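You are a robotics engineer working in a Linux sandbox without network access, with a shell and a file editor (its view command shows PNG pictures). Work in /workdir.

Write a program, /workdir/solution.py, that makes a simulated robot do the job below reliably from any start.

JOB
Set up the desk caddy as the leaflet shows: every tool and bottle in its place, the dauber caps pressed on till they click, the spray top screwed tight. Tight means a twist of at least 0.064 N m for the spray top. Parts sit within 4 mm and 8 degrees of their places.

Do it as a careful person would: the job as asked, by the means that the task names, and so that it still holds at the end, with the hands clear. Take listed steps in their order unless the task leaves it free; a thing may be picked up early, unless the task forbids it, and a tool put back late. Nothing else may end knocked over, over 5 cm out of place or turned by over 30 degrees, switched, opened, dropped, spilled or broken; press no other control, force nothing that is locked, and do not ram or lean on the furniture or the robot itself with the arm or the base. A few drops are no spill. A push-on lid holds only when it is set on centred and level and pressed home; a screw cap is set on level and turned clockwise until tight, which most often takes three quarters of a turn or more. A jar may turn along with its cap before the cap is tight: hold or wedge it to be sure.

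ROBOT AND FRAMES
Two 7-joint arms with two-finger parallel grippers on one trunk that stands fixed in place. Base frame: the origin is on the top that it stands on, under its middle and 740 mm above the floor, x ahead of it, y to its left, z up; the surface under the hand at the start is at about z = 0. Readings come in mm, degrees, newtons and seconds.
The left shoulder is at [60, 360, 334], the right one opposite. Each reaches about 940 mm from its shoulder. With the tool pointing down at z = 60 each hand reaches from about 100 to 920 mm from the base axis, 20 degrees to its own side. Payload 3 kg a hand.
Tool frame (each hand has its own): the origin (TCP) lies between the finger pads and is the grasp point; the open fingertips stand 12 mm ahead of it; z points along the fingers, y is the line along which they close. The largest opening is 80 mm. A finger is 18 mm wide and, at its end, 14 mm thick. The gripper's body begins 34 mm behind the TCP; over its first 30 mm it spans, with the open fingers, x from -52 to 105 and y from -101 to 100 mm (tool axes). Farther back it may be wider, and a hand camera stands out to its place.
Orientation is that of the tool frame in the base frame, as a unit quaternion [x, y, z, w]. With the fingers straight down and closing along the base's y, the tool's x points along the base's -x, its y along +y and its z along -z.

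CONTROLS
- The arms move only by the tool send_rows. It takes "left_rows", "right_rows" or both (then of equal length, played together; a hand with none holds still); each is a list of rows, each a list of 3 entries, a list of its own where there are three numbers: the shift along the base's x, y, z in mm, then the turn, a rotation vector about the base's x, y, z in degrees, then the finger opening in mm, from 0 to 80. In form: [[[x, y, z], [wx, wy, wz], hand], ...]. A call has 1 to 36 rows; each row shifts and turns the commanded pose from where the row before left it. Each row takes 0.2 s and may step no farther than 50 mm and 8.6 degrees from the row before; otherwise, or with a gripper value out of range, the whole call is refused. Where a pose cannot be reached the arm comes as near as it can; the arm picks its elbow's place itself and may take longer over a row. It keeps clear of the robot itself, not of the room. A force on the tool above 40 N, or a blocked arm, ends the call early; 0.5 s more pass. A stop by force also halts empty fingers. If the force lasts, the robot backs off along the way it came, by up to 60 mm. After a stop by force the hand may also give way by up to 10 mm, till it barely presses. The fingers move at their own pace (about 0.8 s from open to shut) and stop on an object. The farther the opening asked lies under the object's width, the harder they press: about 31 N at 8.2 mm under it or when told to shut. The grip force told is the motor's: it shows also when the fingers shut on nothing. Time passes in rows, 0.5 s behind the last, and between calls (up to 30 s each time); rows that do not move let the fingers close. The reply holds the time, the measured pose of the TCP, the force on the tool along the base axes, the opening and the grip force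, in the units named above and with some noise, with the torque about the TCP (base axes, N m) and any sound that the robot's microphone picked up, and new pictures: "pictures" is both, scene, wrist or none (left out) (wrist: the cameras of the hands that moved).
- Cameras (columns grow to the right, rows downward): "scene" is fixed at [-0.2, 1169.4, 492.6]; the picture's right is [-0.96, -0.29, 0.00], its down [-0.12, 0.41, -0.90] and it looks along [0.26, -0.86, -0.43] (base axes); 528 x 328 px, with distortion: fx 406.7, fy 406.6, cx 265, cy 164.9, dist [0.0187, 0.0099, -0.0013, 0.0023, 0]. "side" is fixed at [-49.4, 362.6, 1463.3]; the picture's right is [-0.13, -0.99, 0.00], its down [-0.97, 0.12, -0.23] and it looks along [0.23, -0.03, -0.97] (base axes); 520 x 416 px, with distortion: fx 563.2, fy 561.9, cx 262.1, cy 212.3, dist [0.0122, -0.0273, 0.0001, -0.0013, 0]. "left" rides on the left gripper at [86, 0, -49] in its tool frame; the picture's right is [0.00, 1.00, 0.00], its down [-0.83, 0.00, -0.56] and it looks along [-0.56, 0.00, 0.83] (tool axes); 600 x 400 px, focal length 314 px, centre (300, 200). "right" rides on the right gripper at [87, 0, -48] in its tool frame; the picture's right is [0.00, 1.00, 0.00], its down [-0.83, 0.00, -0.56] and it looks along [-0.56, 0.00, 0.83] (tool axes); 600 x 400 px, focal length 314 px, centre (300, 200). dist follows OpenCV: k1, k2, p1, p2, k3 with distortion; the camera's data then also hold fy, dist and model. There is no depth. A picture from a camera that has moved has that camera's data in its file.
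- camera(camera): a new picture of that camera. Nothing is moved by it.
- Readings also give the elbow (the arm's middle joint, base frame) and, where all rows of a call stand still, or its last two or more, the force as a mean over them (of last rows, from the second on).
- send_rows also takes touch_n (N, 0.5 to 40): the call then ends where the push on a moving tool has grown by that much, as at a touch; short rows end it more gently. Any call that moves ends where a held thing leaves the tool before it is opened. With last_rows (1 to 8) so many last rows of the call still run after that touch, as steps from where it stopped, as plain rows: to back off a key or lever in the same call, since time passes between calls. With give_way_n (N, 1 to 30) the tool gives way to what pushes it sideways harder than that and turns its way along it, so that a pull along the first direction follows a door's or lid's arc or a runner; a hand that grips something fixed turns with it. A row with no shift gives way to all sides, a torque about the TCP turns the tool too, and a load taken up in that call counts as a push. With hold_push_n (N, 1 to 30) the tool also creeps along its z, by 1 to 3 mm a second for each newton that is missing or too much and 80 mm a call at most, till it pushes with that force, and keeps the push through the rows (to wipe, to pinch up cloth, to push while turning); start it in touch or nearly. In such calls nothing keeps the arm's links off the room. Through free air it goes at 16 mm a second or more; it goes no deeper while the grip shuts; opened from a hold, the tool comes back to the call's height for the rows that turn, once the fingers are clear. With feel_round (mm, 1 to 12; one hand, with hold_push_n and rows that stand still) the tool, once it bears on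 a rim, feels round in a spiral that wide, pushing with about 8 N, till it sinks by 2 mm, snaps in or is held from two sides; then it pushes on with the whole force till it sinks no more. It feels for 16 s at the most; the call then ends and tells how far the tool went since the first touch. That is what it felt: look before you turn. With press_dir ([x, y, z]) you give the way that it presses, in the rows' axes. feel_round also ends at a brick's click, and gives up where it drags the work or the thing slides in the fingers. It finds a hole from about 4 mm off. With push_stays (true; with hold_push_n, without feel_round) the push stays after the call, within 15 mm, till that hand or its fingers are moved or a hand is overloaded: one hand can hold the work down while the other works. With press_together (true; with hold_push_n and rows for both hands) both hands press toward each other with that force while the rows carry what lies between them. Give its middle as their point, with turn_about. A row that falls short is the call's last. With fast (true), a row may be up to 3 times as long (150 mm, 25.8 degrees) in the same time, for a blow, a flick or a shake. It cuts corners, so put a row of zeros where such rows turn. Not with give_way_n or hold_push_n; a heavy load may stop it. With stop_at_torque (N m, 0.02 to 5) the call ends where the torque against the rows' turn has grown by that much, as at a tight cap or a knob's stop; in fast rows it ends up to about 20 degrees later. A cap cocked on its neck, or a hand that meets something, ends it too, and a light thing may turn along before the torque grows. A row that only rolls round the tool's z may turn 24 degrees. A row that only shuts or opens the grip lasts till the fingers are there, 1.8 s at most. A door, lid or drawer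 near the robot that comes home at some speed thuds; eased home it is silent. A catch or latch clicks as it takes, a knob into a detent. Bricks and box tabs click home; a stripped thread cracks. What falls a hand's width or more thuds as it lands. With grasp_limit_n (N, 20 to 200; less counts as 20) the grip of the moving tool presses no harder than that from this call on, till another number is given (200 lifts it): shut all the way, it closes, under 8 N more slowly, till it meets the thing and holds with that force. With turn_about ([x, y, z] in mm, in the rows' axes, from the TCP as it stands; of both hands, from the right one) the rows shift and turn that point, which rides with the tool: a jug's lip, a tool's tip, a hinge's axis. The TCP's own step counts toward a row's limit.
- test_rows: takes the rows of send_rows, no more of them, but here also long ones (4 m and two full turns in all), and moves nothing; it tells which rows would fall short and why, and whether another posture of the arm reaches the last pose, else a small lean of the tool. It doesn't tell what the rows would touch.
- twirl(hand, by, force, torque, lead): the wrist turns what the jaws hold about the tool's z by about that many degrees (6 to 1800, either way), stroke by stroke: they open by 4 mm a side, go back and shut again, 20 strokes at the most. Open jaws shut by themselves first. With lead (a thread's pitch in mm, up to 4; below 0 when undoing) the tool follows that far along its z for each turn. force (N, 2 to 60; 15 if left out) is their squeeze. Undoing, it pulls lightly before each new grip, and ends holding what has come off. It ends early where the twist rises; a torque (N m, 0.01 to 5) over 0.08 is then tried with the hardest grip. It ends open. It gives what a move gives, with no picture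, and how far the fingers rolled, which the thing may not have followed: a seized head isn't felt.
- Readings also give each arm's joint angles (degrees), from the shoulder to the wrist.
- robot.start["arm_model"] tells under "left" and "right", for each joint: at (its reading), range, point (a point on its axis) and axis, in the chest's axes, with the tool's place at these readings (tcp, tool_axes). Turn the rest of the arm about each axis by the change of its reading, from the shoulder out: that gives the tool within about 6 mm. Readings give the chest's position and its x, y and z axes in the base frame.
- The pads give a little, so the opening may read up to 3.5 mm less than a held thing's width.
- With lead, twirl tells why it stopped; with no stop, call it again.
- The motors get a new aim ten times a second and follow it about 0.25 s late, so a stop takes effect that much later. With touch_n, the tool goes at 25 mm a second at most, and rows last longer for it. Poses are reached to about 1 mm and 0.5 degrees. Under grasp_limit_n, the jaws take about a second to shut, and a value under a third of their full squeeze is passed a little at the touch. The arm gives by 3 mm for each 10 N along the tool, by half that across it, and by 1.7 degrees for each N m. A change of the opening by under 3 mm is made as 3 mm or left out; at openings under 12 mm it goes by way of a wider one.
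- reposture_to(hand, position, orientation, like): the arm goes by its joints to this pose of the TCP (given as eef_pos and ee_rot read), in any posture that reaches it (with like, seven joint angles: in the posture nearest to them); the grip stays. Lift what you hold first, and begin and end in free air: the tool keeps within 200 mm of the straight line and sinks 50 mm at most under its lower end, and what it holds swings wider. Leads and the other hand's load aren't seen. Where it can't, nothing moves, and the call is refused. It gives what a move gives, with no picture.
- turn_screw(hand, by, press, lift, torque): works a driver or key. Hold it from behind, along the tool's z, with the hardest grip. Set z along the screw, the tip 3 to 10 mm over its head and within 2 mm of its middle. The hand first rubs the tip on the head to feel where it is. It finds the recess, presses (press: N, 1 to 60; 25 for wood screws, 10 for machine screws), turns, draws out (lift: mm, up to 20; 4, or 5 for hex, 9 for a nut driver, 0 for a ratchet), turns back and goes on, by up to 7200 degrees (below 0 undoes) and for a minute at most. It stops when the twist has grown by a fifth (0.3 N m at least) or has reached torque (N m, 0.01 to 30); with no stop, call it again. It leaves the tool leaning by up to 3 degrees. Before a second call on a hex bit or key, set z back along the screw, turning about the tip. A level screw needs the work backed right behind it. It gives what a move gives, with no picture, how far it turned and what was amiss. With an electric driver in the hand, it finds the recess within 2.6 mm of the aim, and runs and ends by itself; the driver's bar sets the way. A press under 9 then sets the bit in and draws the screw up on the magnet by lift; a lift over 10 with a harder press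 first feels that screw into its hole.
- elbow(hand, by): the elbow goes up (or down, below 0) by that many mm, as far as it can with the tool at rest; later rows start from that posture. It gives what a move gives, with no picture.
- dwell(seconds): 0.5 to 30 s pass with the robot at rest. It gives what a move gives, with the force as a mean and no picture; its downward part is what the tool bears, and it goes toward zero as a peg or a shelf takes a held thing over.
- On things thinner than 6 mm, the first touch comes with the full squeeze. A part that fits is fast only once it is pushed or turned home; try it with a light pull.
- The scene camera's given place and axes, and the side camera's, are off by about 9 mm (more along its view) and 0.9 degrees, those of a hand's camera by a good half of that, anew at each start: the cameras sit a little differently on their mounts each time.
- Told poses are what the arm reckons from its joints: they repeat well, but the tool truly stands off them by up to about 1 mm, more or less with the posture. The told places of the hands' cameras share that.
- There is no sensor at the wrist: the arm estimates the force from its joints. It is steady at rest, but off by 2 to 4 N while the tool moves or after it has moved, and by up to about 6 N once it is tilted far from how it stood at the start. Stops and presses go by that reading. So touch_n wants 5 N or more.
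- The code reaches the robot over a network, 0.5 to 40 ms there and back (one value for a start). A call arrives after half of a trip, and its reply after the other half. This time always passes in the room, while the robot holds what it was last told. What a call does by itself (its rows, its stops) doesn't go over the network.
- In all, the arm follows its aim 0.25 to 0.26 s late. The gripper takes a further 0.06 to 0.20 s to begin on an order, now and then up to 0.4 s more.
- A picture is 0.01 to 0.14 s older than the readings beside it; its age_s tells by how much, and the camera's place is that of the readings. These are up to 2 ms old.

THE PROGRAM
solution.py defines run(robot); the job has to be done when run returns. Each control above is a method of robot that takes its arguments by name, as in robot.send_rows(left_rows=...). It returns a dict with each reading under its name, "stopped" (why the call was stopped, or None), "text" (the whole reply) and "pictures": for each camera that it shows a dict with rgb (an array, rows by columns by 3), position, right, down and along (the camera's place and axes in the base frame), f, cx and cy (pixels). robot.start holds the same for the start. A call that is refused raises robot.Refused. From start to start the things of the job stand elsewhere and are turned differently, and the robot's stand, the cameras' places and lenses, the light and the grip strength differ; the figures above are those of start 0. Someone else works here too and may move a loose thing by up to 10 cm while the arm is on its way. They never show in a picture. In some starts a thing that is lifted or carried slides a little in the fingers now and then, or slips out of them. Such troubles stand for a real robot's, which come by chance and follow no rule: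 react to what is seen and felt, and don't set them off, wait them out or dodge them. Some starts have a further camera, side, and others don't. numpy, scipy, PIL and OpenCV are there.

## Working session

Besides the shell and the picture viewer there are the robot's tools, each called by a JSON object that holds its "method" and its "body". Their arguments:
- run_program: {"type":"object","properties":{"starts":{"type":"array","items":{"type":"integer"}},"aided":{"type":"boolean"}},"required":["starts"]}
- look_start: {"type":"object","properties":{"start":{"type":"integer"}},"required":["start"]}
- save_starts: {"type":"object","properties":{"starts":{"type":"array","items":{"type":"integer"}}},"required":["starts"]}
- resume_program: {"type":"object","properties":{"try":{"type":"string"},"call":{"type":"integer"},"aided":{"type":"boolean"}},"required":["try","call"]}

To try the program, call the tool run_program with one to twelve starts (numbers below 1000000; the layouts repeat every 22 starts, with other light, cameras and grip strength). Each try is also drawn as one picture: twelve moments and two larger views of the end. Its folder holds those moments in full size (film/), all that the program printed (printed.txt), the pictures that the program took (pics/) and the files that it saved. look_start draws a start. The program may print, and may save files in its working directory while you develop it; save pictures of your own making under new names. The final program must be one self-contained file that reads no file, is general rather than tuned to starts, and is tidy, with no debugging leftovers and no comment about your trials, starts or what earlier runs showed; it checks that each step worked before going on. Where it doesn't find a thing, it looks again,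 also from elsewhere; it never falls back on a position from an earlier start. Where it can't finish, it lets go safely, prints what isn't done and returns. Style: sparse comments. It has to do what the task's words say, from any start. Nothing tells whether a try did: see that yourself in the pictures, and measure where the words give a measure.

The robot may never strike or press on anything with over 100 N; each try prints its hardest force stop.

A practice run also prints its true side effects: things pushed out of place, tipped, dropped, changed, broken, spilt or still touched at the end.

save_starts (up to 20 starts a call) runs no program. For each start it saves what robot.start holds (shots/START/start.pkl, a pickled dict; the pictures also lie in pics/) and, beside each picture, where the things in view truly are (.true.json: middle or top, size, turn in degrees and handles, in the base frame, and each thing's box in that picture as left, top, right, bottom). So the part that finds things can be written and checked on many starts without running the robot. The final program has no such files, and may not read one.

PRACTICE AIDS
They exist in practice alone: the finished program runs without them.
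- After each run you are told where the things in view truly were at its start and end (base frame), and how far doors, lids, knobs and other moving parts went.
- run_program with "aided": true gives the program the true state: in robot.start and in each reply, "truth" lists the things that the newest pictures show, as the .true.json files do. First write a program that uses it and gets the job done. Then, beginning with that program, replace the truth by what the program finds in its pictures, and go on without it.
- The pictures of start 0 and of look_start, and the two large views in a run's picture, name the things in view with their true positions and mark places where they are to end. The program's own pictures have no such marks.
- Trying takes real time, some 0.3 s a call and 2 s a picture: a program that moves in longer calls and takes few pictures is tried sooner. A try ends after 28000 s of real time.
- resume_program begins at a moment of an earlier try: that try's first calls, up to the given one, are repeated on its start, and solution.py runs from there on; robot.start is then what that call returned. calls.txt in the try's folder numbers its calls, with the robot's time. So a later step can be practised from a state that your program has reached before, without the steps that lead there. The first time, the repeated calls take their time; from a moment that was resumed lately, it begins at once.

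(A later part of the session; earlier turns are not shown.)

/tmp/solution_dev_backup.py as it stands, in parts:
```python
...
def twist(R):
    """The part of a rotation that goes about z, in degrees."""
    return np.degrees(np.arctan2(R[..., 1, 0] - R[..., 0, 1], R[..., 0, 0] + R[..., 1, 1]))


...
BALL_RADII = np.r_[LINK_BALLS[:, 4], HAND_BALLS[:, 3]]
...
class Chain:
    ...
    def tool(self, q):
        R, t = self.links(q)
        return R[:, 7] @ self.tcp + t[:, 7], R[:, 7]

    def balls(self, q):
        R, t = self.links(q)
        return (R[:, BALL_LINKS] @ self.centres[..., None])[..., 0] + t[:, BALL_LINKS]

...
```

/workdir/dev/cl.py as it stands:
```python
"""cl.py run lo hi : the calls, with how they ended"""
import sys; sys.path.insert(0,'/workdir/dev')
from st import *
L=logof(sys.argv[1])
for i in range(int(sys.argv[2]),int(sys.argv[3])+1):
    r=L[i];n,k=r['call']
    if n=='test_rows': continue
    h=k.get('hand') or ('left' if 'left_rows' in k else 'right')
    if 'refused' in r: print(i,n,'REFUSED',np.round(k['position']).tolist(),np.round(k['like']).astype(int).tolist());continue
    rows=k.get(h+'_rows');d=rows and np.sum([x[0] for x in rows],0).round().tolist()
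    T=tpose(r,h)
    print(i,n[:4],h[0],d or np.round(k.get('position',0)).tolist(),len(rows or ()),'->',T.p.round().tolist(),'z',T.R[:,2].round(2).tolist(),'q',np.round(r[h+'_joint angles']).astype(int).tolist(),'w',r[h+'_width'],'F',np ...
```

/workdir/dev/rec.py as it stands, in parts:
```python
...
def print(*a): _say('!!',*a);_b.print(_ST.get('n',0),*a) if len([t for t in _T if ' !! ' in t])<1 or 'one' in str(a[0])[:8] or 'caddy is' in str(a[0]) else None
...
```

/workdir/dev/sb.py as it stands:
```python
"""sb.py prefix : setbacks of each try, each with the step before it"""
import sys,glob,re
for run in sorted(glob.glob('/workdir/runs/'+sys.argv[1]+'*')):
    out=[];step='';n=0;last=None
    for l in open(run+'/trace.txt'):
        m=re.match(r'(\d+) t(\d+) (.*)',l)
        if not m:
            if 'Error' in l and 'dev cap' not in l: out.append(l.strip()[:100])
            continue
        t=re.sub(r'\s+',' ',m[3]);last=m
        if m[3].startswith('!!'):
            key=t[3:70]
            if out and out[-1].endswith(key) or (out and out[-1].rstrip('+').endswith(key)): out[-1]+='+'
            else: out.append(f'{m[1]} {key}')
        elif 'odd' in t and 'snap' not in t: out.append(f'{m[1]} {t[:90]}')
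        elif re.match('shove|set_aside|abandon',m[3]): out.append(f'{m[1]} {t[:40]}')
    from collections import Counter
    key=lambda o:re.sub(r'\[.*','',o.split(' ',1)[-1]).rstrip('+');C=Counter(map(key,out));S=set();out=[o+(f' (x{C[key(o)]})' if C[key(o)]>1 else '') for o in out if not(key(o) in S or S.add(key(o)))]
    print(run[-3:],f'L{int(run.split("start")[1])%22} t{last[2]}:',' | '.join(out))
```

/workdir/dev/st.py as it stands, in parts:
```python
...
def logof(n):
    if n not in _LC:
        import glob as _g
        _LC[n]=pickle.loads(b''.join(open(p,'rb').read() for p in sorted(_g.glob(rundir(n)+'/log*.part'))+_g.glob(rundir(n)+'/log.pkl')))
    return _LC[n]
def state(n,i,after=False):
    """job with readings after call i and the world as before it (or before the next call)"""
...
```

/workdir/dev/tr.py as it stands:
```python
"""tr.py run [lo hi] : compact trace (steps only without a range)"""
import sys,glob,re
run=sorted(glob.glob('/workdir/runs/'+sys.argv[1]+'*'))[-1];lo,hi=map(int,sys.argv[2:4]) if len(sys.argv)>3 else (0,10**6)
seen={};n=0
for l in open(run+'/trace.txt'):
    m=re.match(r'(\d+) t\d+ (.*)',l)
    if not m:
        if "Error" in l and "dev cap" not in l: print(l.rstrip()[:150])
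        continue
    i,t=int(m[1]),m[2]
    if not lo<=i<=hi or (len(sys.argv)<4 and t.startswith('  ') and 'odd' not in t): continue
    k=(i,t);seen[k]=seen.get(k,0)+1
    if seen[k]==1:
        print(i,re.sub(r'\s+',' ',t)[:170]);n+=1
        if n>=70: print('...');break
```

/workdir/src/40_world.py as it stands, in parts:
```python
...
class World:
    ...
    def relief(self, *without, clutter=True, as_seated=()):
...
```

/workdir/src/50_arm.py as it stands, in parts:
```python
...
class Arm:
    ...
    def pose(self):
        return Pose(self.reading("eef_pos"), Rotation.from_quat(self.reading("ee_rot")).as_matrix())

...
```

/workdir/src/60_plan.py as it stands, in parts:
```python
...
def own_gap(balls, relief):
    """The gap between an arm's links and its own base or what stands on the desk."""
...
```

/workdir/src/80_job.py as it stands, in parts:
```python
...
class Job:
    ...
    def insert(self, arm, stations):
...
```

{"method": "run_program", "body": {"starts": [376,378,382,383,384,385,386,387,389,391,392,393], "aided": true}}

```text
start 376: the program ran to its end; ended at 1562 s after 905 calls; force stops 1, the hardest at 40 N; side effects: none; picture: runs/043_start376/film.png
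truly, at the start (base frame, mm): desk caddy middle [308.0, 130.0, 15.0], turned -90.0 degrees; spotted cup middle [477.0, 229.0, 39.0], turned -61.0 degrees; dome brush middle [98.0, -18.0, 28.0], turned -123.0 degrees; caddy divider middle [458.0, 20.0, 44.0], turned -82.0 degrees; pocket ruler middle [293.0, 466.0, 16.0], turned 155.0 degrees; paper creaser middle [377.0, 438.0, 17.0], turned 155.0 degrees; black dauber middle [217.0, -104.0, 39.0], turned -46.0 degrees; teal dauber middle [452.0, -178.0, 39.0], turned -15.0 degrees; pink dauber middle [158.0, -239.0, 39.0], turned 130.0 degrees; spritz bottle middle [52.0, -155.0, 40.0], turned 114.0 degrees; mini mister middle [449.0, -84.0, 41.0], turned 50.0 degrees; stamp scrubber middle [595.0, -186.0, 31.0], turned 40.0 degrees; mop brush middle [249.0, 479.0, 20.0], turned 155.0 degrees; glue pen middle [340.0, 460.0, 20.0], turned 155.0 degrees; detail brush middle [414.0, 411.0, 19.0], turned 155.0 degrees; dauber cap middle [393.0, -126.0, 10.0], turned -35.0 degrees
truly, at the end (base frame, mm): desk caddy middle [310.0, 132.0, 15.0], turned -90.0 degrees; spotted cup middle [346.0, 238.0, 45.0], turned -90.0 degrees; dome brush middle [269.0, 242.0, 34.0], turned -63.0 degrees; caddy divider middle [309.0, 153.0, 46.0], turned 0.0 degrees; pocket ruler middle [248.0, 185.0, 81.0], turned -90.0 degrees; paper creaser middle [286.0, 185.0, 71.0], turned -90.0 degrees; black dauber middle [351.0, 116.0, 45.0], turned 67.0 degrees; teal dauber middle [351.0, 65.0, 45.0], turned 4.0 degrees; pink dauber middle [351.0, 15.0, 45.0], turned -2.0 degrees; spritz bottle middle [269.0, 116.0, 46.0], turned 149.0 degrees; mini mister middle [269.0, 68.0, 47.0], turned -99.0 degrees; stamp scrubber middle [269.0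, 16.0, 37.0], turned 79.0 degrees; mop brush middle [360.0, 217.0, 94.0], turned 84.0 degrees; glue pen middle [333.0, 218.0, 73.0], turned 87.0 degrees; detail brush middle [346.0, 240.0, 85.0], turned 129.0 degrees; dauber cap middle [351.0, 65.0, 80.0], turned -2.0 degrees
905 The caddy is set up.

start 378: the program ran to its end; ended at 1828 s after 1133 calls; force stops 0; side effects: none; picture: runs/043_start378/film.png
truly, at the start (base frame, mm): desk caddy middle [316.0, 223.0, 15.0], turned -90.0 degrees; spotted cup middle [463.0, 13.0, 39.0], turned -94.0 degrees; dome brush middle [189.0, 138.0, 28.0], turned 103.0 degrees; caddy divider middle [479.0, 223.0, 44.0], turned -87.0 degrees; pocket ruler middle [222.0, 528.0, 16.0], turned 147.0 degrees; paper creaser middle [301.0, 489.0, 17.0], turned 147.0 degrees; black dauber middle [100.0, -56.0, 39.0], turned 172.0 degrees; teal dauber middle [182.0, 291.0, 39.0], turned -96.0 degrees; pink dauber middle [473.0, -98.0, 39.0], turned -145.0 degrees; spritz bottle middle [312.0, -48.0, 40.0], turned -140.0 degrees; mini mister middle [371.0, -79.0, 41.0], turned -130.0 degrees; stamp scrubber middle [228.0, -126.0, 31.0], turned 159.0 degrees; mop brush middle [180.0, 546.0, 20.0], turned 147.0 degrees; glue pen middle [267.0, 516.0, 20.0], turned 147.0 degrees; detail brush middle [335.0, 458.0, 19.0], turned 147.0 degrees; dauber cap middle [354.0, 22.0, 10.0], turned 134.0 degrees
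truly, at the end (base frame, mm): desk caddy middle [317.0, 225.0, 15.0], turned -90.0 degrees; spotted cup middle [353.0, 329.0, 45.0], turned -90.0 degrees; dome brush middle [275.0, 335.0, 34.0], turned 60.0 degrees; caddy divider middle [317.0, 245.0, 46.0], turned 180.0 degrees; pocket ruler middle [258.0, 277.0, 81.0], turned -90.0 degrees; paper creaser middle [293.0, 278.0, 71.0], turned -90.0 degrees; black dauber middle [359.0, 209.0, 45.0], turned 157.0 degrees; teal dauber middle [359.0, 158.0, 45.0], turned -107.0 degrees; pink dauber middle [359.0, 109.0, 45.0], turned -145.0 degrees; spritz bottle middle [277.0, 209.0, 46.0], turned -5.0 degrees; mini mister middle [276.0, 160.0, 47.0], turned 109.0 degrees; stamp scrubber middle [276.0, 110.0, 37.0], turned -6.0 degrees; mop brush middle [367.0, 308.0, 94.0], turned -147.0 degrees; glue pen middle [341.0, 310.0, 73.0], turned 141.0 degrees; detail brush middle [354.0, 332.0, 85.0], turned 129.0 degrees; dauber cap middle [359.0, 158.0, 80.0], turned -166.0 degrees
1133 The caddy is set up.

start 382: the program ran to its end; ended at 1481 s after 902 calls; force stops 0; side effects: none; picture: runs/043_start382/film.png
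truly, at the start (base frame, mm): desk caddy middle [308.0, -70.0, 15.0], turned -90.0 degrees; spotted cup middle [468.0, 65.0, 39.0], turned -137.0 degrees; dome brush middle [272.0, -314.0, 28.0], turned 155.0 degrees; caddy divider middle [478.0, -177.0, 44.0], turned -81.0 degrees; pocket ruler middle [189.0, 203.0, 16.0], turned 176.0 degrees; paper creaser middle [278.0, 207.0, 17.0], turned 176.0 degrees; black dauber middle [594.0, -400.0, 39.0], turned 40.0 degrees; teal dauber middle [502.0, -312.0, 39.0], turned -61.0 degrees; pink dauber middle [295.0, -438.0, 39.0], turned 33.0 degrees; spritz bottle middle [402.0, -256.0, 40.0], turned 66.0 degrees; mini mister middle [300.0, -248.0, 41.0], turned 122.0 degrees; stamp scrubber middle [229.0, -406.0, 31.0], turned -123.0 degrees; mop brush middle [144.0, 198.0, 20.0], turned 176.0 degrees; glue pen middle [235.0, 214.0, 20.0], turned 176.0 degrees; detail brush middle [322.0, 196.0, 19.0], turned 176.0 degrees; dauber cap middle [162.0, -115.0, 10.0], turned 85.0 degrees
truly, at the end (base frame, mm): desk caddy middle [309.0, -70.0, 15.0], turned -90.0 degrees; spotted cup middle [345.0, 34.0, 45.0], turned -91.0 degrees; dome brush middle [264.0, 38.0, 34.0], turned 156.0 degrees; caddy divider middle [309.0, -51.0, 46.0], turned 0.0 degrees; pocket ruler middle [249.0, -19.0, 81.0], turned -89.0 degrees; paper creaser middle [284.0, -18.0, 71.0], turned -90.0 degrees; black dauber middle [351.0, -85.0, 45.0], turned 103.0 degrees; teal dauber middle [352.0, -136.0, 45.0], turned -43.0 degrees; pink dauber middle [352.0, -186.0, 45.0], turned -174.0 degrees; spritz bottle middle [269.0, -87.0, 46.0], turned -62.0 degrees; mini mister middle [268.0, -137.0, 47.0], turned 152.0 degrees; stamp scrubber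 middle [270.0, -186.0, 37.0], turned 103.0 degrees; mop brush middle [358.0, 12.0, 94.0], turned 93.0 degrees; glue pen middle [331.0, 15.0, 73.0], turned 89.0 degrees; detail brush middle [345.0, 37.0, 85.0], turned 131.0 degrees; dauber cap middle [351.0, -85.0, 80.0], turned 83.0 degrees
902 The caddy is set up.

start 383: the program ran to its end; ended at 1438 s after 824 calls; force stops 0; side effects: none; picture: runs/043_start383/film.png
truly, at the start (base frame, mm): desk caddy middle [308.0, 230.0, 15.0], turned -90.0 degrees; spotted cup middle [603.0, 489.0, 39.0], turned -107.0 degrees; dome brush middle [450.0, 229.0, 28.0], turned 142.0 degrees; caddy divider middle [442.0, 61.0, 44.0], turned -106.0 degrees; pocket ruler middle [346.0, 522.0, 16.0], turned 163.0 degrees; paper creaser middle [433.0, 506.0, 17.0], turned 163.0 degrees; black dauber middle [341.0, 32.0, 39.0], turned -20.0 degrees; teal dauber middle [453.0, -82.0, 39.0], turned 22.0 degrees; pink dauber middle [151.0, -168.0, 39.0], turned 25.0 degrees; spritz bottle middle [155.0, 119.0, 40.0], turned -62.0 degrees; mini mister middle [254.0, 21.0, 41.0], turned -61.0 degrees; stamp scrubber middle [297.0, -70.0, 31.0], turned -82.0 degrees; mop brush middle [301.0, 528.0, 20.0], turned 163.0 degrees; glue pen middle [393.0, 522.0, 20.0], turned 163.0 degrees; detail brush middle [474.0, 485.0, 19.0], turned 163.0 degrees; dauber cap middle [169.0, -97.0, 10.0], turned -63.0 degrees
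truly, at the end (base frame, mm): desk caddy middle [309.0, 231.0, 15.0], turned -90.0 degrees; spotted cup middle [345.0, 334.0, 45.0], turned -91.0 degrees; dome brush middle [268.0, 339.0, 34.0], turned 53.0 degrees; caddy divider middle [309.0, 251.0, 46.0], turned 180.0 degrees; pocket ruler middle [249.0, 283.0, 81.0], turned -90.0 degrees; paper creaser middle [285.0, 283.0, 71.0], turned -90.0 degrees; black dauber middle [351.0, 216.0, 45.0], turned 70.0 degrees; teal dauber middle [350.0, 165.0, 45.0], turned 38.0 degrees; pink dauber middle [351.0, 114.0, 45.0], turned -139.0 degrees; spritz bottle middle [269.0, 215.0, 46.0], turned 114.0 degrees; mini mister middle [268.0, 165.0, 47.0], turned -61.0 degrees; stamp scrubber middle [268.0, 116.0, 37.0], turned 173.0 degrees; mop brush middle [358.0, 314.0, 94.0], turned 71.0 degrees; glue pen middle [332.0, 314.0, 73.0], turned 150.0 degrees; detail brush middle [345.0, 337.0, 85.0], turned 127.0 degrees; dauber cap middle [350.0, 165.0, 80.0], turned -62.0 degrees
824 The caddy is set up.

start 384: the program ran to its end; ended at 2036 s after 1123 calls; force stops 1, the hardest at 40 N; side effects: none; picture: runs/043_start384/film.png
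truly, at the start (base frame, mm): desk caddy middle [253.0, 280.0, 15.0], turned -90.0 degrees; spotted cup middle [395.0, 358.0, 39.0], turned -67.0 degrees; dome brush middle [21.0, 97.0, 28.0], turned -47.0 degrees; caddy divider middle [371.0, 220.0, 44.0], turned -88.0 degrees; pocket ruler middle [214.0, 558.0, 16.0], turned -154.0 degrees; paper creaser middle [289.0, 606.0, 17.0], turned -154.0 degrees; black dauber middle [234.0, -87.0, 39.0], turned 2.0 degrees; teal dauber middle [375.0, -45.0, 39.0], turned 100.0 degrees; pink dauber middle [122.0, 228.0, 39.0], turned -27.0 degrees; spritz bottle middle [195.0, -23.0, 40.0], turned -86.0 degrees; mini mister middle [376.0, 10.0, 41.0], turned -153.0 degrees; stamp scrubber middle [134.0, 152.0, 31.0], turned -41.0 degrees; mop brush middle [177.0, 532.0, 20.0], turned -154.0 degrees; glue pen middle [249.0, 591.0, 20.0], turned -154.0 degrees; detail brush middle [333.0, 619.0, 19.0], turned -154.0 degrees; dauber cap middle [278.0, 94.0, 10.0], turned -6.0 degrees
truly, at the end (base frame, mm): desk caddy middle [254.0, 282.0, 15.0], turned -91.0 degrees; spotted cup middle [291.0, 386.0, 45.0], turned -92.0 degrees; dome brush middle [230.0, 20.0, 26.0], turned 110.0 degrees; caddy divider middle [255.0, 302.0, 46.0], turned 0.0 degrees; pocket ruler middle [196.0, 335.0, 81.0], turned -90.0 degrees; paper creaser middle [231.0, 334.0, 71.0], turned -91.0 degrees; black dauber middle [296.0, 266.0, 45.0], turned -177.0 degrees; teal dauber middle [295.0, 216.0, 45.0], turned 91.0 degrees; pink dauber middle [296.0, 165.0, 45.0], turned -71.0 degrees; spritz bottle middle [213.0, 267.0, 46.0], turned 159.0 degrees; mini mister middle [214.0, 216.0, 47.0], turned -169.0 degrees; stamp scrubber middle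 [214.0, 166.0, 37.0], turned -72.0 degrees; mop brush middle [303.0, 365.0, 94.0], turned -97.0 degrees; glue pen middle [278.0, 366.0, 73.0], turned 90.0 degrees; detail brush middle [291.0, 388.0, 85.0], turned 126.0 degrees; dauber cap middle [295.0, 216.0, 80.0], turned -12.0 degrees
1123 Not done: dome brush

start 385: the program ran to its end; ended at 1574 s after 841 calls; force stops 0; side effects: none; picture: runs/043_start385/film.png
truly, at the start (base frame, mm): desk caddy middle [308.0, 30.0, 15.0], turned -90.0 degrees; spotted cup middle [454.0, 118.0, 39.0], turned 69.0 degrees; dome brush middle [485.0, -305.0, 28.0], turned -151.0 degrees; caddy divider middle [506.0, -49.0, 44.0], turned -92.0 degrees; pocket ruler middle [246.0, 336.0, 16.0], turned -161.0 degrees; paper creaser middle [326.0, 375.0, 17.0], turned -161.0 degrees; black dauber middle [375.0, -278.0, 39.0], turned -172.0 degrees; teal dauber middle [291.0, -194.0, 39.0], turned 74.0 degrees; pink dauber middle [472.0, -216.0, 39.0], turned -163.0 degrees; spritz bottle middle [235.0, -286.0, 40.0], turned -125.0 degrees; mini mister middle [434.0, -138.0, 41.0], turned 97.0 degrees; stamp scrubber middle [108.0, -27.0, 31.0], turned 167.0 degrees; mop brush middle [206.0, 314.0, 20.0], turned -161.0 degrees; glue pen middle [284.0, 364.0, 20.0], turned -161.0 degrees; detail brush middle [371.0, 382.0, 19.0], turned -161.0 degrees; dauber cap middle [190.0, -117.0, 10.0], turned -179.0 degrees
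truly, at the end (base frame, mm): desk caddy middle [306.0, 29.0, 15.0], turned -91.0 degrees; spotted cup middle [343.0, 132.0, 45.0], turned -90.0 degrees; dome brush middle [264.0, 137.0, 34.0], turned 30.0 degrees; caddy divider middle [307.0, 49.0, 46.0], turned 179.0 degrees; pocket ruler middle [247.0, 82.0, 81.0], turned -91.0 degrees; paper creaser middle [282.0, 81.0, 71.0], turned -90.0 degrees; black dauber middle [348.0, 12.0, 45.0], turned -79.0 degrees; teal dauber middle [348.0, -38.0, 45.0], turned 75.0 degrees; pink dauber middle [347.0, -87.0, 45.0], turned -152.0 degrees; spritz bottle middle [266.0, 13.0, 46.0], turned 144.0 degrees; mini mister middle [265.0, -37.0, 47.0], turned 95.0 degrees; stamp scrubber middle [265.0, -86.0, 37.0], turned -148.0 degrees; mop brush middle [356.0, 112.0, 94.0], turned 87.0 degrees; glue pen middle [330.0, 111.0, 73.0], turned 122.0 degrees; detail brush middle [343.0, 134.0, 85.0], turned 131.0 degrees; dauber cap middle [348.0, 12.0, 80.0], turned 135.0 degrees
841 The caddy is set up.

start 386: the program ran to its end; ended at 1404 s after 768 calls; force stops 0; side effects: none; picture: runs/043_start386/film.png
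truly, at the start (base frame, mm): desk caddy middle [299.0, 87.0, 15.0], turned -89.0 degrees; spotted cup middle [433.0, 179.0, 39.0], turned -72.0 degrees; dome brush middle [559.0, -195.0, 28.0], turned 40.0 degrees; caddy divider middle [466.0, -48.0, 44.0], turned -109.0 degrees; pocket ruler middle [321.0, 372.0, 16.0], turned -165.0 degrees; paper creaser middle [403.0, 404.0, 17.0], turned -165.0 degrees; black dauber middle [460.0, -248.0, 39.0], turned -45.0 degrees; teal dauber middle [112.0, -99.0, 39.0], turned 107.0 degrees; pink dauber middle [205.0, -235.0, 39.0], turned 154.0 degrees; spritz bottle middle [381.0, -109.0, 40.0], turned -45.0 degrees; mini mister middle [318.0, -98.0, 41.0], turned 46.0 degrees; stamp scrubber middle [83.0, -38.0, 31.0], turned 33.0 degrees; mop brush middle [279.0, 354.0, 20.0], turned -165.0 degrees; glue pen middle [361.0, 397.0, 20.0], turned -165.0 degrees; detail brush middle [449.0, 408.0, 19.0], turned -165.0 degrees; dauber cap middle [122.0, -167.0, 10.0], turned 93.0 degrees
truly, at the end (base frame, mm): desk caddy middle [300.0, 87.0, 15.0], turned -90.0 degrees; spotted cup middle [335.0, 191.0, 45.0], turned -91.0 degrees; dome brush middle [257.0, 195.0, 34.0], turned -169.0 degrees; caddy divider middle [299.0, 107.0, 46.0], turned -180.0 degrees; pocket ruler middle [239.0, 139.0, 81.0], turned -89.0 degrees; paper creaser middle [276.0, 138.0, 71.0], turned -89.0 degrees; black dauber middle [342.0, 71.0, 45.0], turned 63.0 degrees; teal dauber middle [343.0, 20.0, 45.0], turned -176.0 degrees; pink dauber middle [342.0, -29.0, 45.0], turned 158.0 degrees; spritz bottle middle [260.0, 71.0, 46.0], turned 157.0 degrees; mini mister middle [260.0, 21.0, 47.0], turned 47.0 degrees; stamp scrubber middle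 [260.0, -30.0, 37.0], turned -42.0 degrees; mop brush middle [348.0, 172.0, 94.0], turned 90.0 degrees; glue pen middle [322.0, 171.0, 73.0], turned 62.0 degrees; detail brush middle [335.0, 194.0, 85.0], turned 132.0 degrees; dauber cap middle [343.0, 20.0, 80.0], turned 93.0 degrees
768 The caddy is set up.

start 387: the program ran to its end; ended at 1332 s after 775 calls; force stops 0; side effects: none; picture: runs/043_start387/film.png
truly, at the start (base frame, mm): desk caddy middle [318.0, 7.0, 15.0], turned -90.0 degrees; spotted cup middle [599.0, 285.0, 39.0], turned 18.0 degrees; dome brush middle [473.0, 55.0, 28.0], turned 83.0 degrees; caddy divider middle [475.0, -72.0, 44.0], turned -100.0 degrees; pocket ruler middle [273.0, 303.0, 16.0], turned -175.0 degrees; paper creaser middle [360.0, 320.0, 17.0], turned -175.0 degrees; black dauber middle [64.0, -179.0, 39.0], turned -101.0 degrees; teal dauber middle [252.0, -226.0, 39.0], turned 177.0 degrees; pink dauber middle [455.0, -351.0, 39.0], turned -116.0 degrees; spritz bottle middle [360.0, -344.0, 40.0], turned 90.0 degrees; mini mister middle [165.0, -274.0, 41.0], turned -179.0 degrees; stamp scrubber middle [540.0, -326.0, 31.0], turned 28.0 degrees; mop brush middle [228.0, 292.0, 20.0], turned -175.0 degrees; glue pen middle [317.0, 320.0, 20.0], turned -175.0 degrees; detail brush middle [405.0, 316.0, 19.0], turned -175.0 degrees; dauber cap middle [391.0, -183.0, 10.0], turned -164.0 degrees
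truly, at the end (base frame, mm): desk caddy middle [318.0, 6.0, 15.0], turned -90.0 degrees; spotted cup middle [354.0, 110.0, 45.0], turned -91.0 degrees; dome brush middle [275.0, 113.0, 34.0], turned -7.0 degrees; caddy divider middle [319.0, 26.0, 46.0], turned -179.0 degrees; pocket ruler middle [258.0, 57.0, 81.0], turned -90.0 degrees; paper creaser middle [294.0, 58.0, 71.0], turned -89.0 degrees; black dauber middle [360.0, -9.0, 45.0], turned 128.0 degrees; teal dauber middle [361.0, -61.0, 45.0], turned 133.0 degrees; pink dauber middle [362.0, -111.0, 45.0], turned 125.0 degrees; spritz bottle middle [279.0, -10.0, 46.0], turned -166.0 degrees; mini mister middle [279.0, -60.0, 47.0], turned 1.0 degrees; stamp scrubber middle [279.0, -111.0, 37.0], turned 132.0 degrees; mop brush middle [367.0, 89.0, 94.0], turned 71.0 degrees; glue pen middle [341.0, 91.0, 73.0], turned 105.0 degrees; detail brush middle [354.0, 112.0, 85.0], turned 131.0 degrees; dauber cap middle [360.0, -9.0, 80.0], turned -74.0 degrees
775 The caddy is set up.

start 389: the program ran to its end; ended at 1516 s after 836 calls; force stops 0; side effects: none; picture: runs/043_start389/film.png
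truly, at the start (base frame, mm): desk caddy middle [335.0, 204.0, 15.0], turned -94.0 degrees; spotted cup middle [482.0, 309.0, 39.0], turned -99.0 degrees; dome brush middle [416.0, -75.0, 28.0], turned -156.0 degrees; caddy divider middle [480.0, 153.0, 44.0], turned -92.0 degrees; pocket ruler middle [335.0, 500.0, 16.0], turned 178.0 degrees; paper creaser middle [423.0, 507.0, 17.0], turned 178.0 degrees; black dauber middle [338.0, -121.0, 39.0], turned -174.0 degrees; teal dauber middle [457.0, 3.0, 39.0], turned -179.0 degrees; pink dauber middle [298.0, -28.0, 39.0], turned 141.0 degrees; spritz bottle middle [552.0, -205.0, 40.0], turned 177.0 degrees; mini mister middle [476.0, -150.0, 41.0], turned 69.0 degrees; stamp scrubber middle [80.0, 113.0, 31.0], turned -108.0 degrees; mop brush middle [290.0, 494.0, 20.0], turned 178.0 degrees; glue pen middle [381.0, 512.0, 20.0], turned 178.0 degrees; detail brush middle [468.0, 498.0, 19.0], turned 178.0 degrees; dauber cap middle [160.0, 273.0, 10.0], turned -59.0 degrees
truly, at the end (base frame, mm): desk caddy middle [335.0, 205.0, 15.0], turned -94.0 degrees; spotted cup middle [378.0, 307.0, 45.0], turned -95.0 degrees; dome brush middle [299.0, 316.0, 34.0], turned 141.0 degrees; caddy divider middle [337.0, 225.0, 46.0], turned 176.0 degrees; pocket ruler middle [278.0, 261.0, 81.0], turned -93.0 degrees; paper creaser middle [314.0, 258.0, 71.0], turned -94.0 degrees; black dauber middle [377.0, 186.0, 45.0], turned -47.0 degrees; teal dauber middle [372.0, 137.0, 45.0], turned 177.0 degrees; pink dauber middle [369.0, 86.0, 45.0], turned 142.0 degrees; spritz bottle middle [293.0, 192.0, 46.0], turned 51.0 degrees; mini mister middle [291.0, 141.0, 47.0], turned -70.0 degrees; stamp scrubber middle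 [287.0, 92.0, 37.0], turned 84.0 degrees; mop brush middle [389.0, 285.0, 94.0], turned 68.0 degrees; glue pen middle [363.0, 288.0, 73.0], turned 146.0 degrees; detail brush middle [378.0, 309.0, 85.0], turned 128.0 degrees; dauber cap middle [372.0, 137.0, 80.0], turned -63.0 degrees
836 The caddy is set up.

start 391: the program ran to its end; ended at 1424 s after 794 calls; force stops 0; side effects: none; picture: runs/043_start391/film.png
truly, at the start (base frame, mm): desk caddy middle [308.0, 330.0, 15.0], turned -90.0 degrees; spotted cup middle [445.0, 444.0, 39.0], turned -73.0 degrees; dome brush middle [138.0, 132.0, 28.0], turned -6.0 degrees; caddy divider middle [429.0, 259.0, 44.0], turned -87.0 degrees; pocket ruler middle [181.0, 658.0, 16.0], turned 150.0 degrees; paper creaser middle [262.0, 624.0, 17.0], turned 150.0 degrees; black dauber middle [318.0, 127.0, 39.0], turned -56.0 degrees; teal dauber middle [171.0, 202.0, 39.0], turned -159.0 degrees; pink dauber middle [201.0, -16.0, 39.0], turned 158.0 degrees; spritz bottle middle [85.0, -13.0, 40.0], turned -100.0 degrees; mini mister middle [260.0, 47.0, 41.0], turned -68.0 degrees; stamp scrubber middle [224.0, -78.0, 31.0], turned -161.0 degrees; mop brush middle [138.0, 674.0, 20.0], turned 150.0 degrees; glue pen middle [227.0, 648.0, 20.0], turned 150.0 degrees; detail brush middle [298.0, 595.0, 19.0], turned 150.0 degrees; dauber cap middle [181.0, 276.0, 10.0], turned -30.0 degrees
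truly, at the end (base frame, mm): desk caddy middle [309.0, 330.0, 15.0], turned -90.0 degrees; spotted cup middle [345.0, 434.0, 45.0], turned -90.0 degrees; dome brush middle [267.0, 438.0, 34.0], turned 85.0 degrees; caddy divider middle [310.0, 350.0, 46.0], turned 180.0 degrees; pocket ruler middle [249.0, 382.0, 81.0], turned -90.0 degrees; paper creaser middle [286.0, 383.0, 71.0], turned -90.0 degrees; black dauber middle [351.0, 315.0, 45.0], turned 36.0 degrees; teal dauber middle [351.0, 265.0, 45.0], turned -161.0 degrees; pink dauber middle [351.0, 214.0, 45.0], turned 158.0 degrees; spritz bottle middle [270.0, 314.0, 46.0], turned 79.0 degrees; mini mister middle [269.0, 265.0, 47.0], turned 127.0 degrees; stamp scrubber middle [269.0, 214.0, 37.0], turned -14.0 degrees; mop brush middle [359.0, 414.0, 94.0], turned 78.0 degrees; glue pen middle [333.0, 415.0, 73.0], turned 166.0 degrees; detail brush middle [346.0, 437.0, 85.0], turned 130.0 degrees; dauber cap middle [351.0, 214.0, 80.0], turned -44.0 degrees
794 The caddy is set up.

start 392: the program ran to its end; ended at 1568 s after 929 calls; force stops 0; side effects: none; picture: runs/043_start392/film.png
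truly, at the start (base frame, mm): desk caddy middle [304.0, 313.0, 15.0], turned -87.0 degrees; spotted cup middle [539.0, 633.0, 39.0], turned -136.0 degrees; dome brush middle [539.0, 26.0, 28.0], turned 30.0 degrees; caddy divider middle [451.0, 279.0, 44.0], turned -92.0 degrees; pocket ruler middle [234.0, 579.0, 16.0], turned 170.0 degrees; paper creaser middle [323.0, 574.0, 17.0], turned 170.0 degrees; black dauber middle [388.0, 45.0, 39.0], turned 94.0 degrees; teal dauber middle [122.0, 118.0, 39.0], turned 105.0 degrees; pink dauber middle [321.0, 79.0, 39.0], turned -37.0 degrees; spritz bottle middle [257.0, 34.0, 40.0], turned 39.0 degrees; mini mister middle [537.0, -53.0, 41.0], turned -94.0 degrees; stamp scrubber middle [331.0, -51.0, 31.0], turned 176.0 degrees; mop brush middle [189.0, 580.0, 20.0], turned 170.0 degrees; glue pen middle [281.0, 585.0, 20.0], turned 170.0 degrees; detail brush middle [366.0, 559.0, 19.0], turned 170.0 degrees; dauber cap middle [454.0, 119.0, 10.0], turned -12.0 degrees
truly, at the end (base frame, mm): desk caddy middle [304.0, 315.0, 15.0], turned -87.0 degrees; spotted cup middle [334.0, 421.0, 45.0], turned -86.0 degrees; dome brush middle [253.0, 420.0, 34.0], turned -117.0 degrees; caddy divider middle [303.0, 335.0, 46.0], turned 3.0 degrees; pocket ruler middle [238.0, 363.0, 81.0], turned -87.0 degrees; paper creaser middle [277.0, 365.0, 71.0], turned -87.0 degrees; black dauber middle [348.0, 301.0, 45.0], turned 35.0 degrees; teal dauber middle [350.0, 252.0, 45.0], turned 108.0 degrees; pink dauber middle [354.0, 201.0, 45.0], turned -29.0 degrees; spritz bottle middle [264.0, 296.0, 46.0], turned 39.0 degrees; mini mister middle [267.0, 247.0, 47.0], turned -75.0 degrees; stamp scrubber middle [271.0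, 197.0, 37.0], turned -22.0 degrees; mop brush middle [349.0, 401.0, 94.0], turned -19.0 degrees; glue pen middle [323.0, 400.0, 73.0], turned 95.0 degrees; detail brush middle [334.0, 423.0, 85.0], turned 115.0 degrees; dauber cap middle [348.0, 301.0, 80.0], turned 50.0 degrees
929 The caddy is set up.

start 393: the program ran to its end; ended at 1615 s after 876 calls; force stops 0; side effects: none; picture: runs/043_start393/film.png
truly, at the start (base frame, mm): desk caddy middle [316.0, 442.0, 15.0], turned -85.0 degrees; spotted cup middle [470.0, 539.0, 39.0], turned 3.0 degrees; dome brush middle [489.0, 221.0, 28.0], turned -89.0 degrees; caddy divider middle [459.0, 385.0, 44.0], turned -91.0 degrees; pocket ruler middle [224.0, 726.0, 16.0], turned 171.0 degrees; paper creaser middle [313.0, 723.0, 17.0], turned 171.0 degrees; black dauber middle [272.0, 61.0, 39.0], turned 46.0 degrees; teal dauber middle [325.0, 140.0, 39.0], turned 111.0 degrees; pink dauber middle [436.0, 129.0, 39.0], turned 134.0 degrees; spritz bottle middle [288.0, 252.0, 40.0], turned 27.0 degrees; mini mister middle [610.0, 157.0, 41.0], turned -51.0 degrees; stamp scrubber middle [639.0, 269.0, 31.0], turned -1.0 degrees; mop brush middle [179.0, 725.0, 20.0], turned 171.0 degrees; glue pen middle [271.0, 733.0, 20.0], turned 171.0 degrees; detail brush middle [356.0, 708.0, 19.0], turned 171.0 degrees; dauber cap middle [160.0, 243.0, 10.0], turned -12.0 degrees
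truly, at the end (base frame, mm): desk caddy middle [316.0, 441.0, 15.0], turned -85.0 degrees; spotted cup middle [343.0, 548.0, 45.0], turned -84.0 degrees; dome brush middle [264.0, 547.0, 34.0], turned -24.0 degrees; caddy divider middle [314.0, 461.0, 46.0], turned 5.0 degrees; pocket ruler middle [252.0, 488.0, 81.0], turned -86.0 degrees; paper creaser middle [287.0, 491.0, 71.0], turned 95.0 degrees; black dauber middle [359.0, 428.0, 45.0], turned 66.0 degrees; teal dauber middle [363.0, 378.0, 45.0], turned 172.0 degrees; pink dauber middle [367.0, 330.0, 45.0], turned 152.0 degrees; spritz bottle middle [277.0, 422.0, 46.0], turned -54.0 degrees; mini mister middle [281.0, 373.0, 47.0], turned 59.0 degrees; stamp scrubber middle [284.0, 323.0, 37.0], turned 48.0 degrees; mop brush middle [357.0, 529.0, 94.0], turned 72.0 degrees; glue pen middle [332.0, 526.0, 73.0], turned -172.0 degrees; detail brush middle [343.0, 550.0, 85.0], turned 123.0 degrees; dauber cap middle [363.0, 378.0, 80.0], turned -40.0 degrees
876 The caddy is set up.
```

```bash
cd /workdir; python dev/sb.py 043 | cut -c1-700; python dev/tr.py 043_start384 380 700 | grep -v " find \| bear " | grep -i "dome\|!!" | head -40
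```

```text
376 L2 t1562: 238 third cap: it won't go in | 294 mister: it slipped out of the right hand | 905 The caddy is set up.
378 L4 t1828: 63 set_aside third cap | 63 set_aside mister | 89 set_aside spray top | 89 set_aside dome brush | 748  odd {'heard': 'thud'} | 748 dome brush: it slipped out of the right hand | 763 dome brush: it isn't where it was+ | 1133 The caddy is set up.
382 L8 t1481: 64 set_aside spray top | 64 set_aside cup | 183 pink dauber: the left hand finds no way there | 373 mister: the left hand finds no way there+ | 902 The caddy is set up.
383 L9 t1438: 180 second cap: it won't go in | 675 creaser: the right hand finds no way there | 824 The caddy is set up.
384 L10 t2036: 197 second cap: it won't go in | 600 dome brush: it slipped out of the right hand | 624 dome brush: it slipped out of the left hand | 675 dome brush: the dome brush is nowhere to be seen (x3) | 796  odd {'the left wrist leant on something, up to 75 N': '', 'hardest press of base, trunk o | 796 mop brush: the left hand met something (x2) | 798  odd {'the left wrist leant on something, up to 25 N': '', 'hardest press of base, trunk o | 799  odd {'the left wrist leant on something, up to 38 N': '', 'hardest press of base, trunk o | 801  odd {'hardest press of base, trunk or arm so far': '75 N'} (x255) | 1123 Not done: dome brush
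385 L11 t1574: 228 scrubber: it isn't where it was | 285 spray top: it slipped out of the left hand | 480 dome brush: it won't go in | 724  odd {'heard': 'thud'} | 724 ruler: it slipped out of the right hand | 742 shove ruler left [ 10. -39. 0.] | 841 The caddy is set up.
386 L12 t1404: 171 first cap: it isn't where it was | 768 The caddy is set up.
387 L13 t1332: 667 ruler: the left hand met something | 689 ruler: the left hand finds no way there | 775 The caddy is set up.
389 L15 t1516: 101 black dauber: it slipped out of the right hand | 529 dome brush: it slipped out of the right hand | 836 The caddy is set up.
391 L17 t1424: 64 set_aside spray top | 71 abandon spray top | 794 The caddy is set up.
392 L18 t1568: 62 set_aside spray top | 73 abandon spray top | 248 third cap: it won't go in | 315 scrubber: it isn't where it was | 929 The caddy is set up.
393 L19 t1615: 60 set_aside spray top | 72 abandon spray top | 691 shove creaser left [20. 35. 0.] | 876 The caddy is set up.
```

```bash
cd /workdir; awk '$1>=588 && $1<=680' runs/043_start384/trace.txt | sed -E 's/ +/ /g' | cut -c1-130 | awk '!/find/ || $NF>0.24' | head -60; awk '$1>=783 && $1<=803' runs/043_start384/trace.txt | sed -E 's/ +/ /g' | cut -c1-170 | grep -v "odd {'hardest"; python dev/cl.py 043_start384 790 800
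```

```text
588 t1007 travel right [21. 97. 77.] c1.9 q[54, 27, 34, 129, 6, 51, 38]
589 t1008 sight dome brush [0.2 0. 0. ] -0.0 0.47
591 t1010 feel False left [ 0.2 0.7 -0.4] F[ 0. -2. 2.]
593 t1013 hold [-0.4 -0.1 -0.2] [0. 0. 0.] like 0.88 own w 50.8 
593 t1013 put_down dome brush right [220. -20. 0.] y0.0 t0
598 t1046 travel left [203. 755. 380.] c0.0 q[-69, -24, -1, 136, 0, 68, 0]
600 t1048 !! dome brush: it slipped out of the right hand
603 t1056 seek dome brush
605 t1061 travel right [232. 49. 193.] c0.4 q[34, 4, 25, 135, 23, 61, 38]
608 t1070 travel right [352. -3. 176.] c2.5 q[29, 4, 17, 138, 20, 48, -131]
609 t1071 find dome brush [232.6 20.7 0. ] y-0.0 t0 0.30
609 t1071 find dome brush [198.5 15.4 16.9] y104.5 t72 0.39
609 t1071 find dome brush [ 2. 253.6 36.9] y83.8 t72 0.28
609 t1071 find dome brush [-16.6 262.7 30.9] y86.0 t72 0.28
609 t1071 seek [198.5 15.4 16.9] y104.5 t72
609 t1071 take dome brush left s41 b45 y0 c9.5 at [198.5 15.4 16.9] y104.5 t72
616 t1083 travel right [ 204. -754. 380.] c0.0 q[-68, -24, -2, 136, -1, 68, 0]
619 t1093 travel left [235. 23. 75.] c1.1 q[39, 11, 17, 151, 40, 35, -146]
620 t1094 sight dome brush [3.1 0.3 0. ] -0.4 0.53
622 t1097 feel False left [-0. 0.1 0.7] F[-3. -1. -2.]
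624 t1100 !! dome brush: it slipped out of the left hand
627 t1108 seek dome brush
629 t1114 travel left [192. 1. 185.] c0.2 q[38, -7, 45, 150, -36, 56, -43]
632 t1120 travel left [349. -28. 200.] c2.7 q[39, 4, 14, 134, 3, 49, -156]
633 t1121 find dome brush [238. 17.2 0. ] y-0.0 t0 0.29
633 t1121 find dome brush [203.3 9.2 16.9] y111.6 t72 0.28
633 t1121 find dome brush [ -7.8 254.6 36.9] y78.0 t72 0.32
635 t1128 travel left [404. 209. 236.] c3.2 q[21, -16, -4, 151, 19, 56, -130]
636 t1129 find dome brush [238.3 16.7 0. ] y-0.0 t0 0.28
636 t1129 find dome brush [204.2 11.5 16.9] y106.6 t72 0.33
636 t1129 find dome brush [ 96.9 281.2 46.9] y112.0 t72 0.25
636 t1129 find dome brush [123.2 351.1 36.9] y59.9 t72 0.32
636 t1129 find dome brush [ 138.3 -344.4 22.9] y173.7 t72 0.26
641 t1136 travel left [204. 755. 380.] c0.0 q[-68, -24, -2, 136, -1, 68, 1]
675 t1184 find dome brush [232.5 22. 0. ] y-0.0 t0 0.33
675 t1184 find dome brush [270.8 25.1 16.9] y-84.5 t72 0.29
675 t1184 !! dome brush: the dome brush is nowhere to be seen
675 t1184 take cup right s62 b0 y-60 c6.1 at [399.9 347. -0. ] y-66.9 t0
783 t1418 travel left [172. 543. 52.] c7.9 q[-39, 13, -34, 162, -135, -10, -181]
784 t1419 sight mop brush [3.8 1.4 0. ] 0.2 0.63
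786 t1422 feel False left [ 0.5 -0.6 -0.2] F[-0. 0. -0.]
788 t1424 hold [0. 0. 0.] [0. 0. 0.] like 0.65 own w 11.5 
788 t1424 hand_over mop brush left s71 b90 y90 -> s120 b60 y-135
791 t1427 refused reposture_to it found no way there; nothing moved
796 t1435 odd {'the left wrist leant on something, up to 75 N': '', 'hardest press of base, trunk or arm so far': '75 N'}
796 t1435 !! mop brush: the left hand met something
796 t1435 seek caddy
798 t1437 odd {'the left wrist leant on something, up to 25 N': '', 'hardest press of base, trunk or arm so far': '75 N'}
799 t1438 odd {'the left wrist leant on something, up to 38 N': '', 'hardest press of base, trunk or arm so far': '75 N'}
799 t1438 !! mop brush: the left hand met something
799 t1438 seek caddy
790 send l [0.0, 0.0, 50.0] 2 -> [175.0, 544.0, 101.0] z [0.0, -0.0, -1.0] q [-5, 6, -58, 158, -164, -19, -143] w 11.5 F [0, 1, 0] 
791 reposture_to REFUSED [429.0, 577.0, 188.0] [21, -12, -65, 156, -94, 6, -85]
792 repo l [258.0, 555.0, 111.0] 0 -> [258.0, 555.0, 111.0] z [0.19, 0.1, -0.98] q [-4, 1, -56, 158, -145, -13, -130] w 11.5 F [1, 1, 2] 
793 repo l [330.0, 566.0, 134.0] 0 -> [330.0, 566.0, 134.0] z [0.31, 0.2, -0.93] q [6, -3, -61, 158, -126, -7, -118] w 11.5 F [2, 3, 3] 
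794 repo l [387.0, 574.0, 162.0] 0 -> [387.0, 574.0, 162.0] z [0.38, 0.26, -0.89] q [13, -6, -62, 156, -113, -2, -98] w 11.5 F [2, 1, 2] 
795 repo l [429.0, 577.0, 188.0] 0 -> [429.0, 576.0, 189.0] z [0.41, 0.3, -0.86] q [19, -11, -62, 155, -95, 5, -84] w 11.5 F [2, 3, 4] 
796 repo l [410.0, 100.0, 363.0] 0 -> [515.0, 391.0, 265.0] z [-0.58, 0.37, -0.73] q [39, 15, -37, 114, -13, 92, -2] w 11.5 F [2, 2, -4] stopped (left hand): the arm was blocked; the commanded pose is now the measured one
798 send l [0.0, 0.0, 0.0] 1 -> [515.0, 391.0, 265.0] z [-0.58, 0.37, -0.73] q [39, 15, -37, 114, -13, 92, -2] w 11.5 F [2, 2, -4] 
799 repo l [204.0, 755.0, 405.0] 0 -> [502.0, 392.0, 264.0] z [-0.57, 0.37, -0.73] q [40, 12, -37, 116, -14, 92, -1] w 11.5 F [1, 2, -3] stopped (left hand): the arm was blocked; the commanded pose is now the measured one
```

```bash
cd /workdir; OMP_NUM_THREADS=1 python dev/sv.py 4 2.5/330 043_start384:609:dome 043_start384:620:dome 043_start384:633:dome 043_start384:636:dome 2>&1 | tail -3; OMP_NUM_THREADS=1 python - <<'EOF'
import sys; sys.path.insert(0,'dev')
from st import *
L=logof('043_start384')
for i in (609,620,633,636):
    print(i,[t for t in L[i]['truth'] if 'dome' in str(t.get('name',t))])
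j=state('043_start384',795);W=j.world;print(W.wall,W['leaflet'].pose.p.round(),twist(W['leaflet'].pose.R))
a=j.arms[0];q0=a.posture;q1=np.array(L[796]['call'][1]['like']);print(q0.round(),q1.round())
q=np.linspace(q0,q1,9);b=a.chain.balls(q)
print(own_gap(b,W.relief(a.held)).round(),a.chain.tool(q)[0].round().tolist())
qq=np.array(L[796]['left_joint angles']);b=a.chain.balls(qq[None]);print((b[0,:,0]+BALL_RADII).max(),own_gap(b,W.relief(a.held)))
print(L[796]['text'][:600])
EOF
```

```text
609 [{'name': 'dome brush', 'centre': [225.0, 21.0, 26.0], 'size': [52.0, 52.0, 57.0], 'yaw': 116.0, 'tilt': 72, 'foot_top_z': [-17.0, 68.0]}]
620 [{'name': 'dome brush', 'centre': [225.0, 21.0, 26.0], 'size': [52.0, 52.0, 57.0], 'yaw': 116.0, 'tilt': 72, 'foot_top_z': [-17.0, 68.0]}]
633 [{'name': 'dome brush', 'centre': [230.0, 20.0, 26.0], 'size': [52.0, 52.0, 57.0], 'yaw': 110.0, 'tilt': 72, 'foot_top_z': [-17.0, 68.0]}]
636 [{'name': 'dome brush', 'centre': [230.0, 20.0, 26.0], 'size': [52.0, 52.0, 57.0], 'yaw': 110.0, 'tilt': 72, 'foot_top_z': [-17.0, 68.0]}]
626.900718388205 [471. 256.   1.] -88.47118107667265
[ 19. -11. -62. 155. -95.   5. -84.] [ 63. -39. -34. 158.  62.  28. 112.]
[105. 104. 104. 103. 102. 101.  97.  75.  60.] [[429.0, 576.0, 188.0], [473.0, 535.0, 214.0], [503.0, 486.0, 236.0], [519.0, 430.0, 255.0], [522.0, 368.0, 272.0], [512.0, 301.0, 289.0], [489.0, 232.0, 308.0], [455.0, 163.0, 332.0], [410.0, 100.0, 363.0]]
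694.136756491426 [-1683.8]
clock: 1435.4
left_eef_pos: [515.2, 391.2, 265.0]
left_ee_rot: [0.055, 0.928, 0.18, -0.321]
left_contact_force: [2.0, 1.5, -3.7]
left_wrist_torque: [-0.12, 0.42, -0.25]
left_width: 11.5
left_finger_force: 23.8
left_joint angles: [39.1, 14.7, -36.7, 113.6, -12.8, 92.2, -2.5]
left_elbow: [202.9, 307.1, 623.1]
right_eef_pos: [203.3, -756.6, 378.7]
right_ee_rot: [0.572, 0.82, 0.002, -0.001]
right_contact_force: [2.0, -1.1, -0.2]
right_wrist_torque: [0.03, 0.21, -0.07]
right_width: 79.6
right_finger_force: 0.0
right_joint angles: [-72.0, -23.8, 1.7, 136.3, 0.8, 67.7, -1.0]
right_elbow: [45.8, -310.
```

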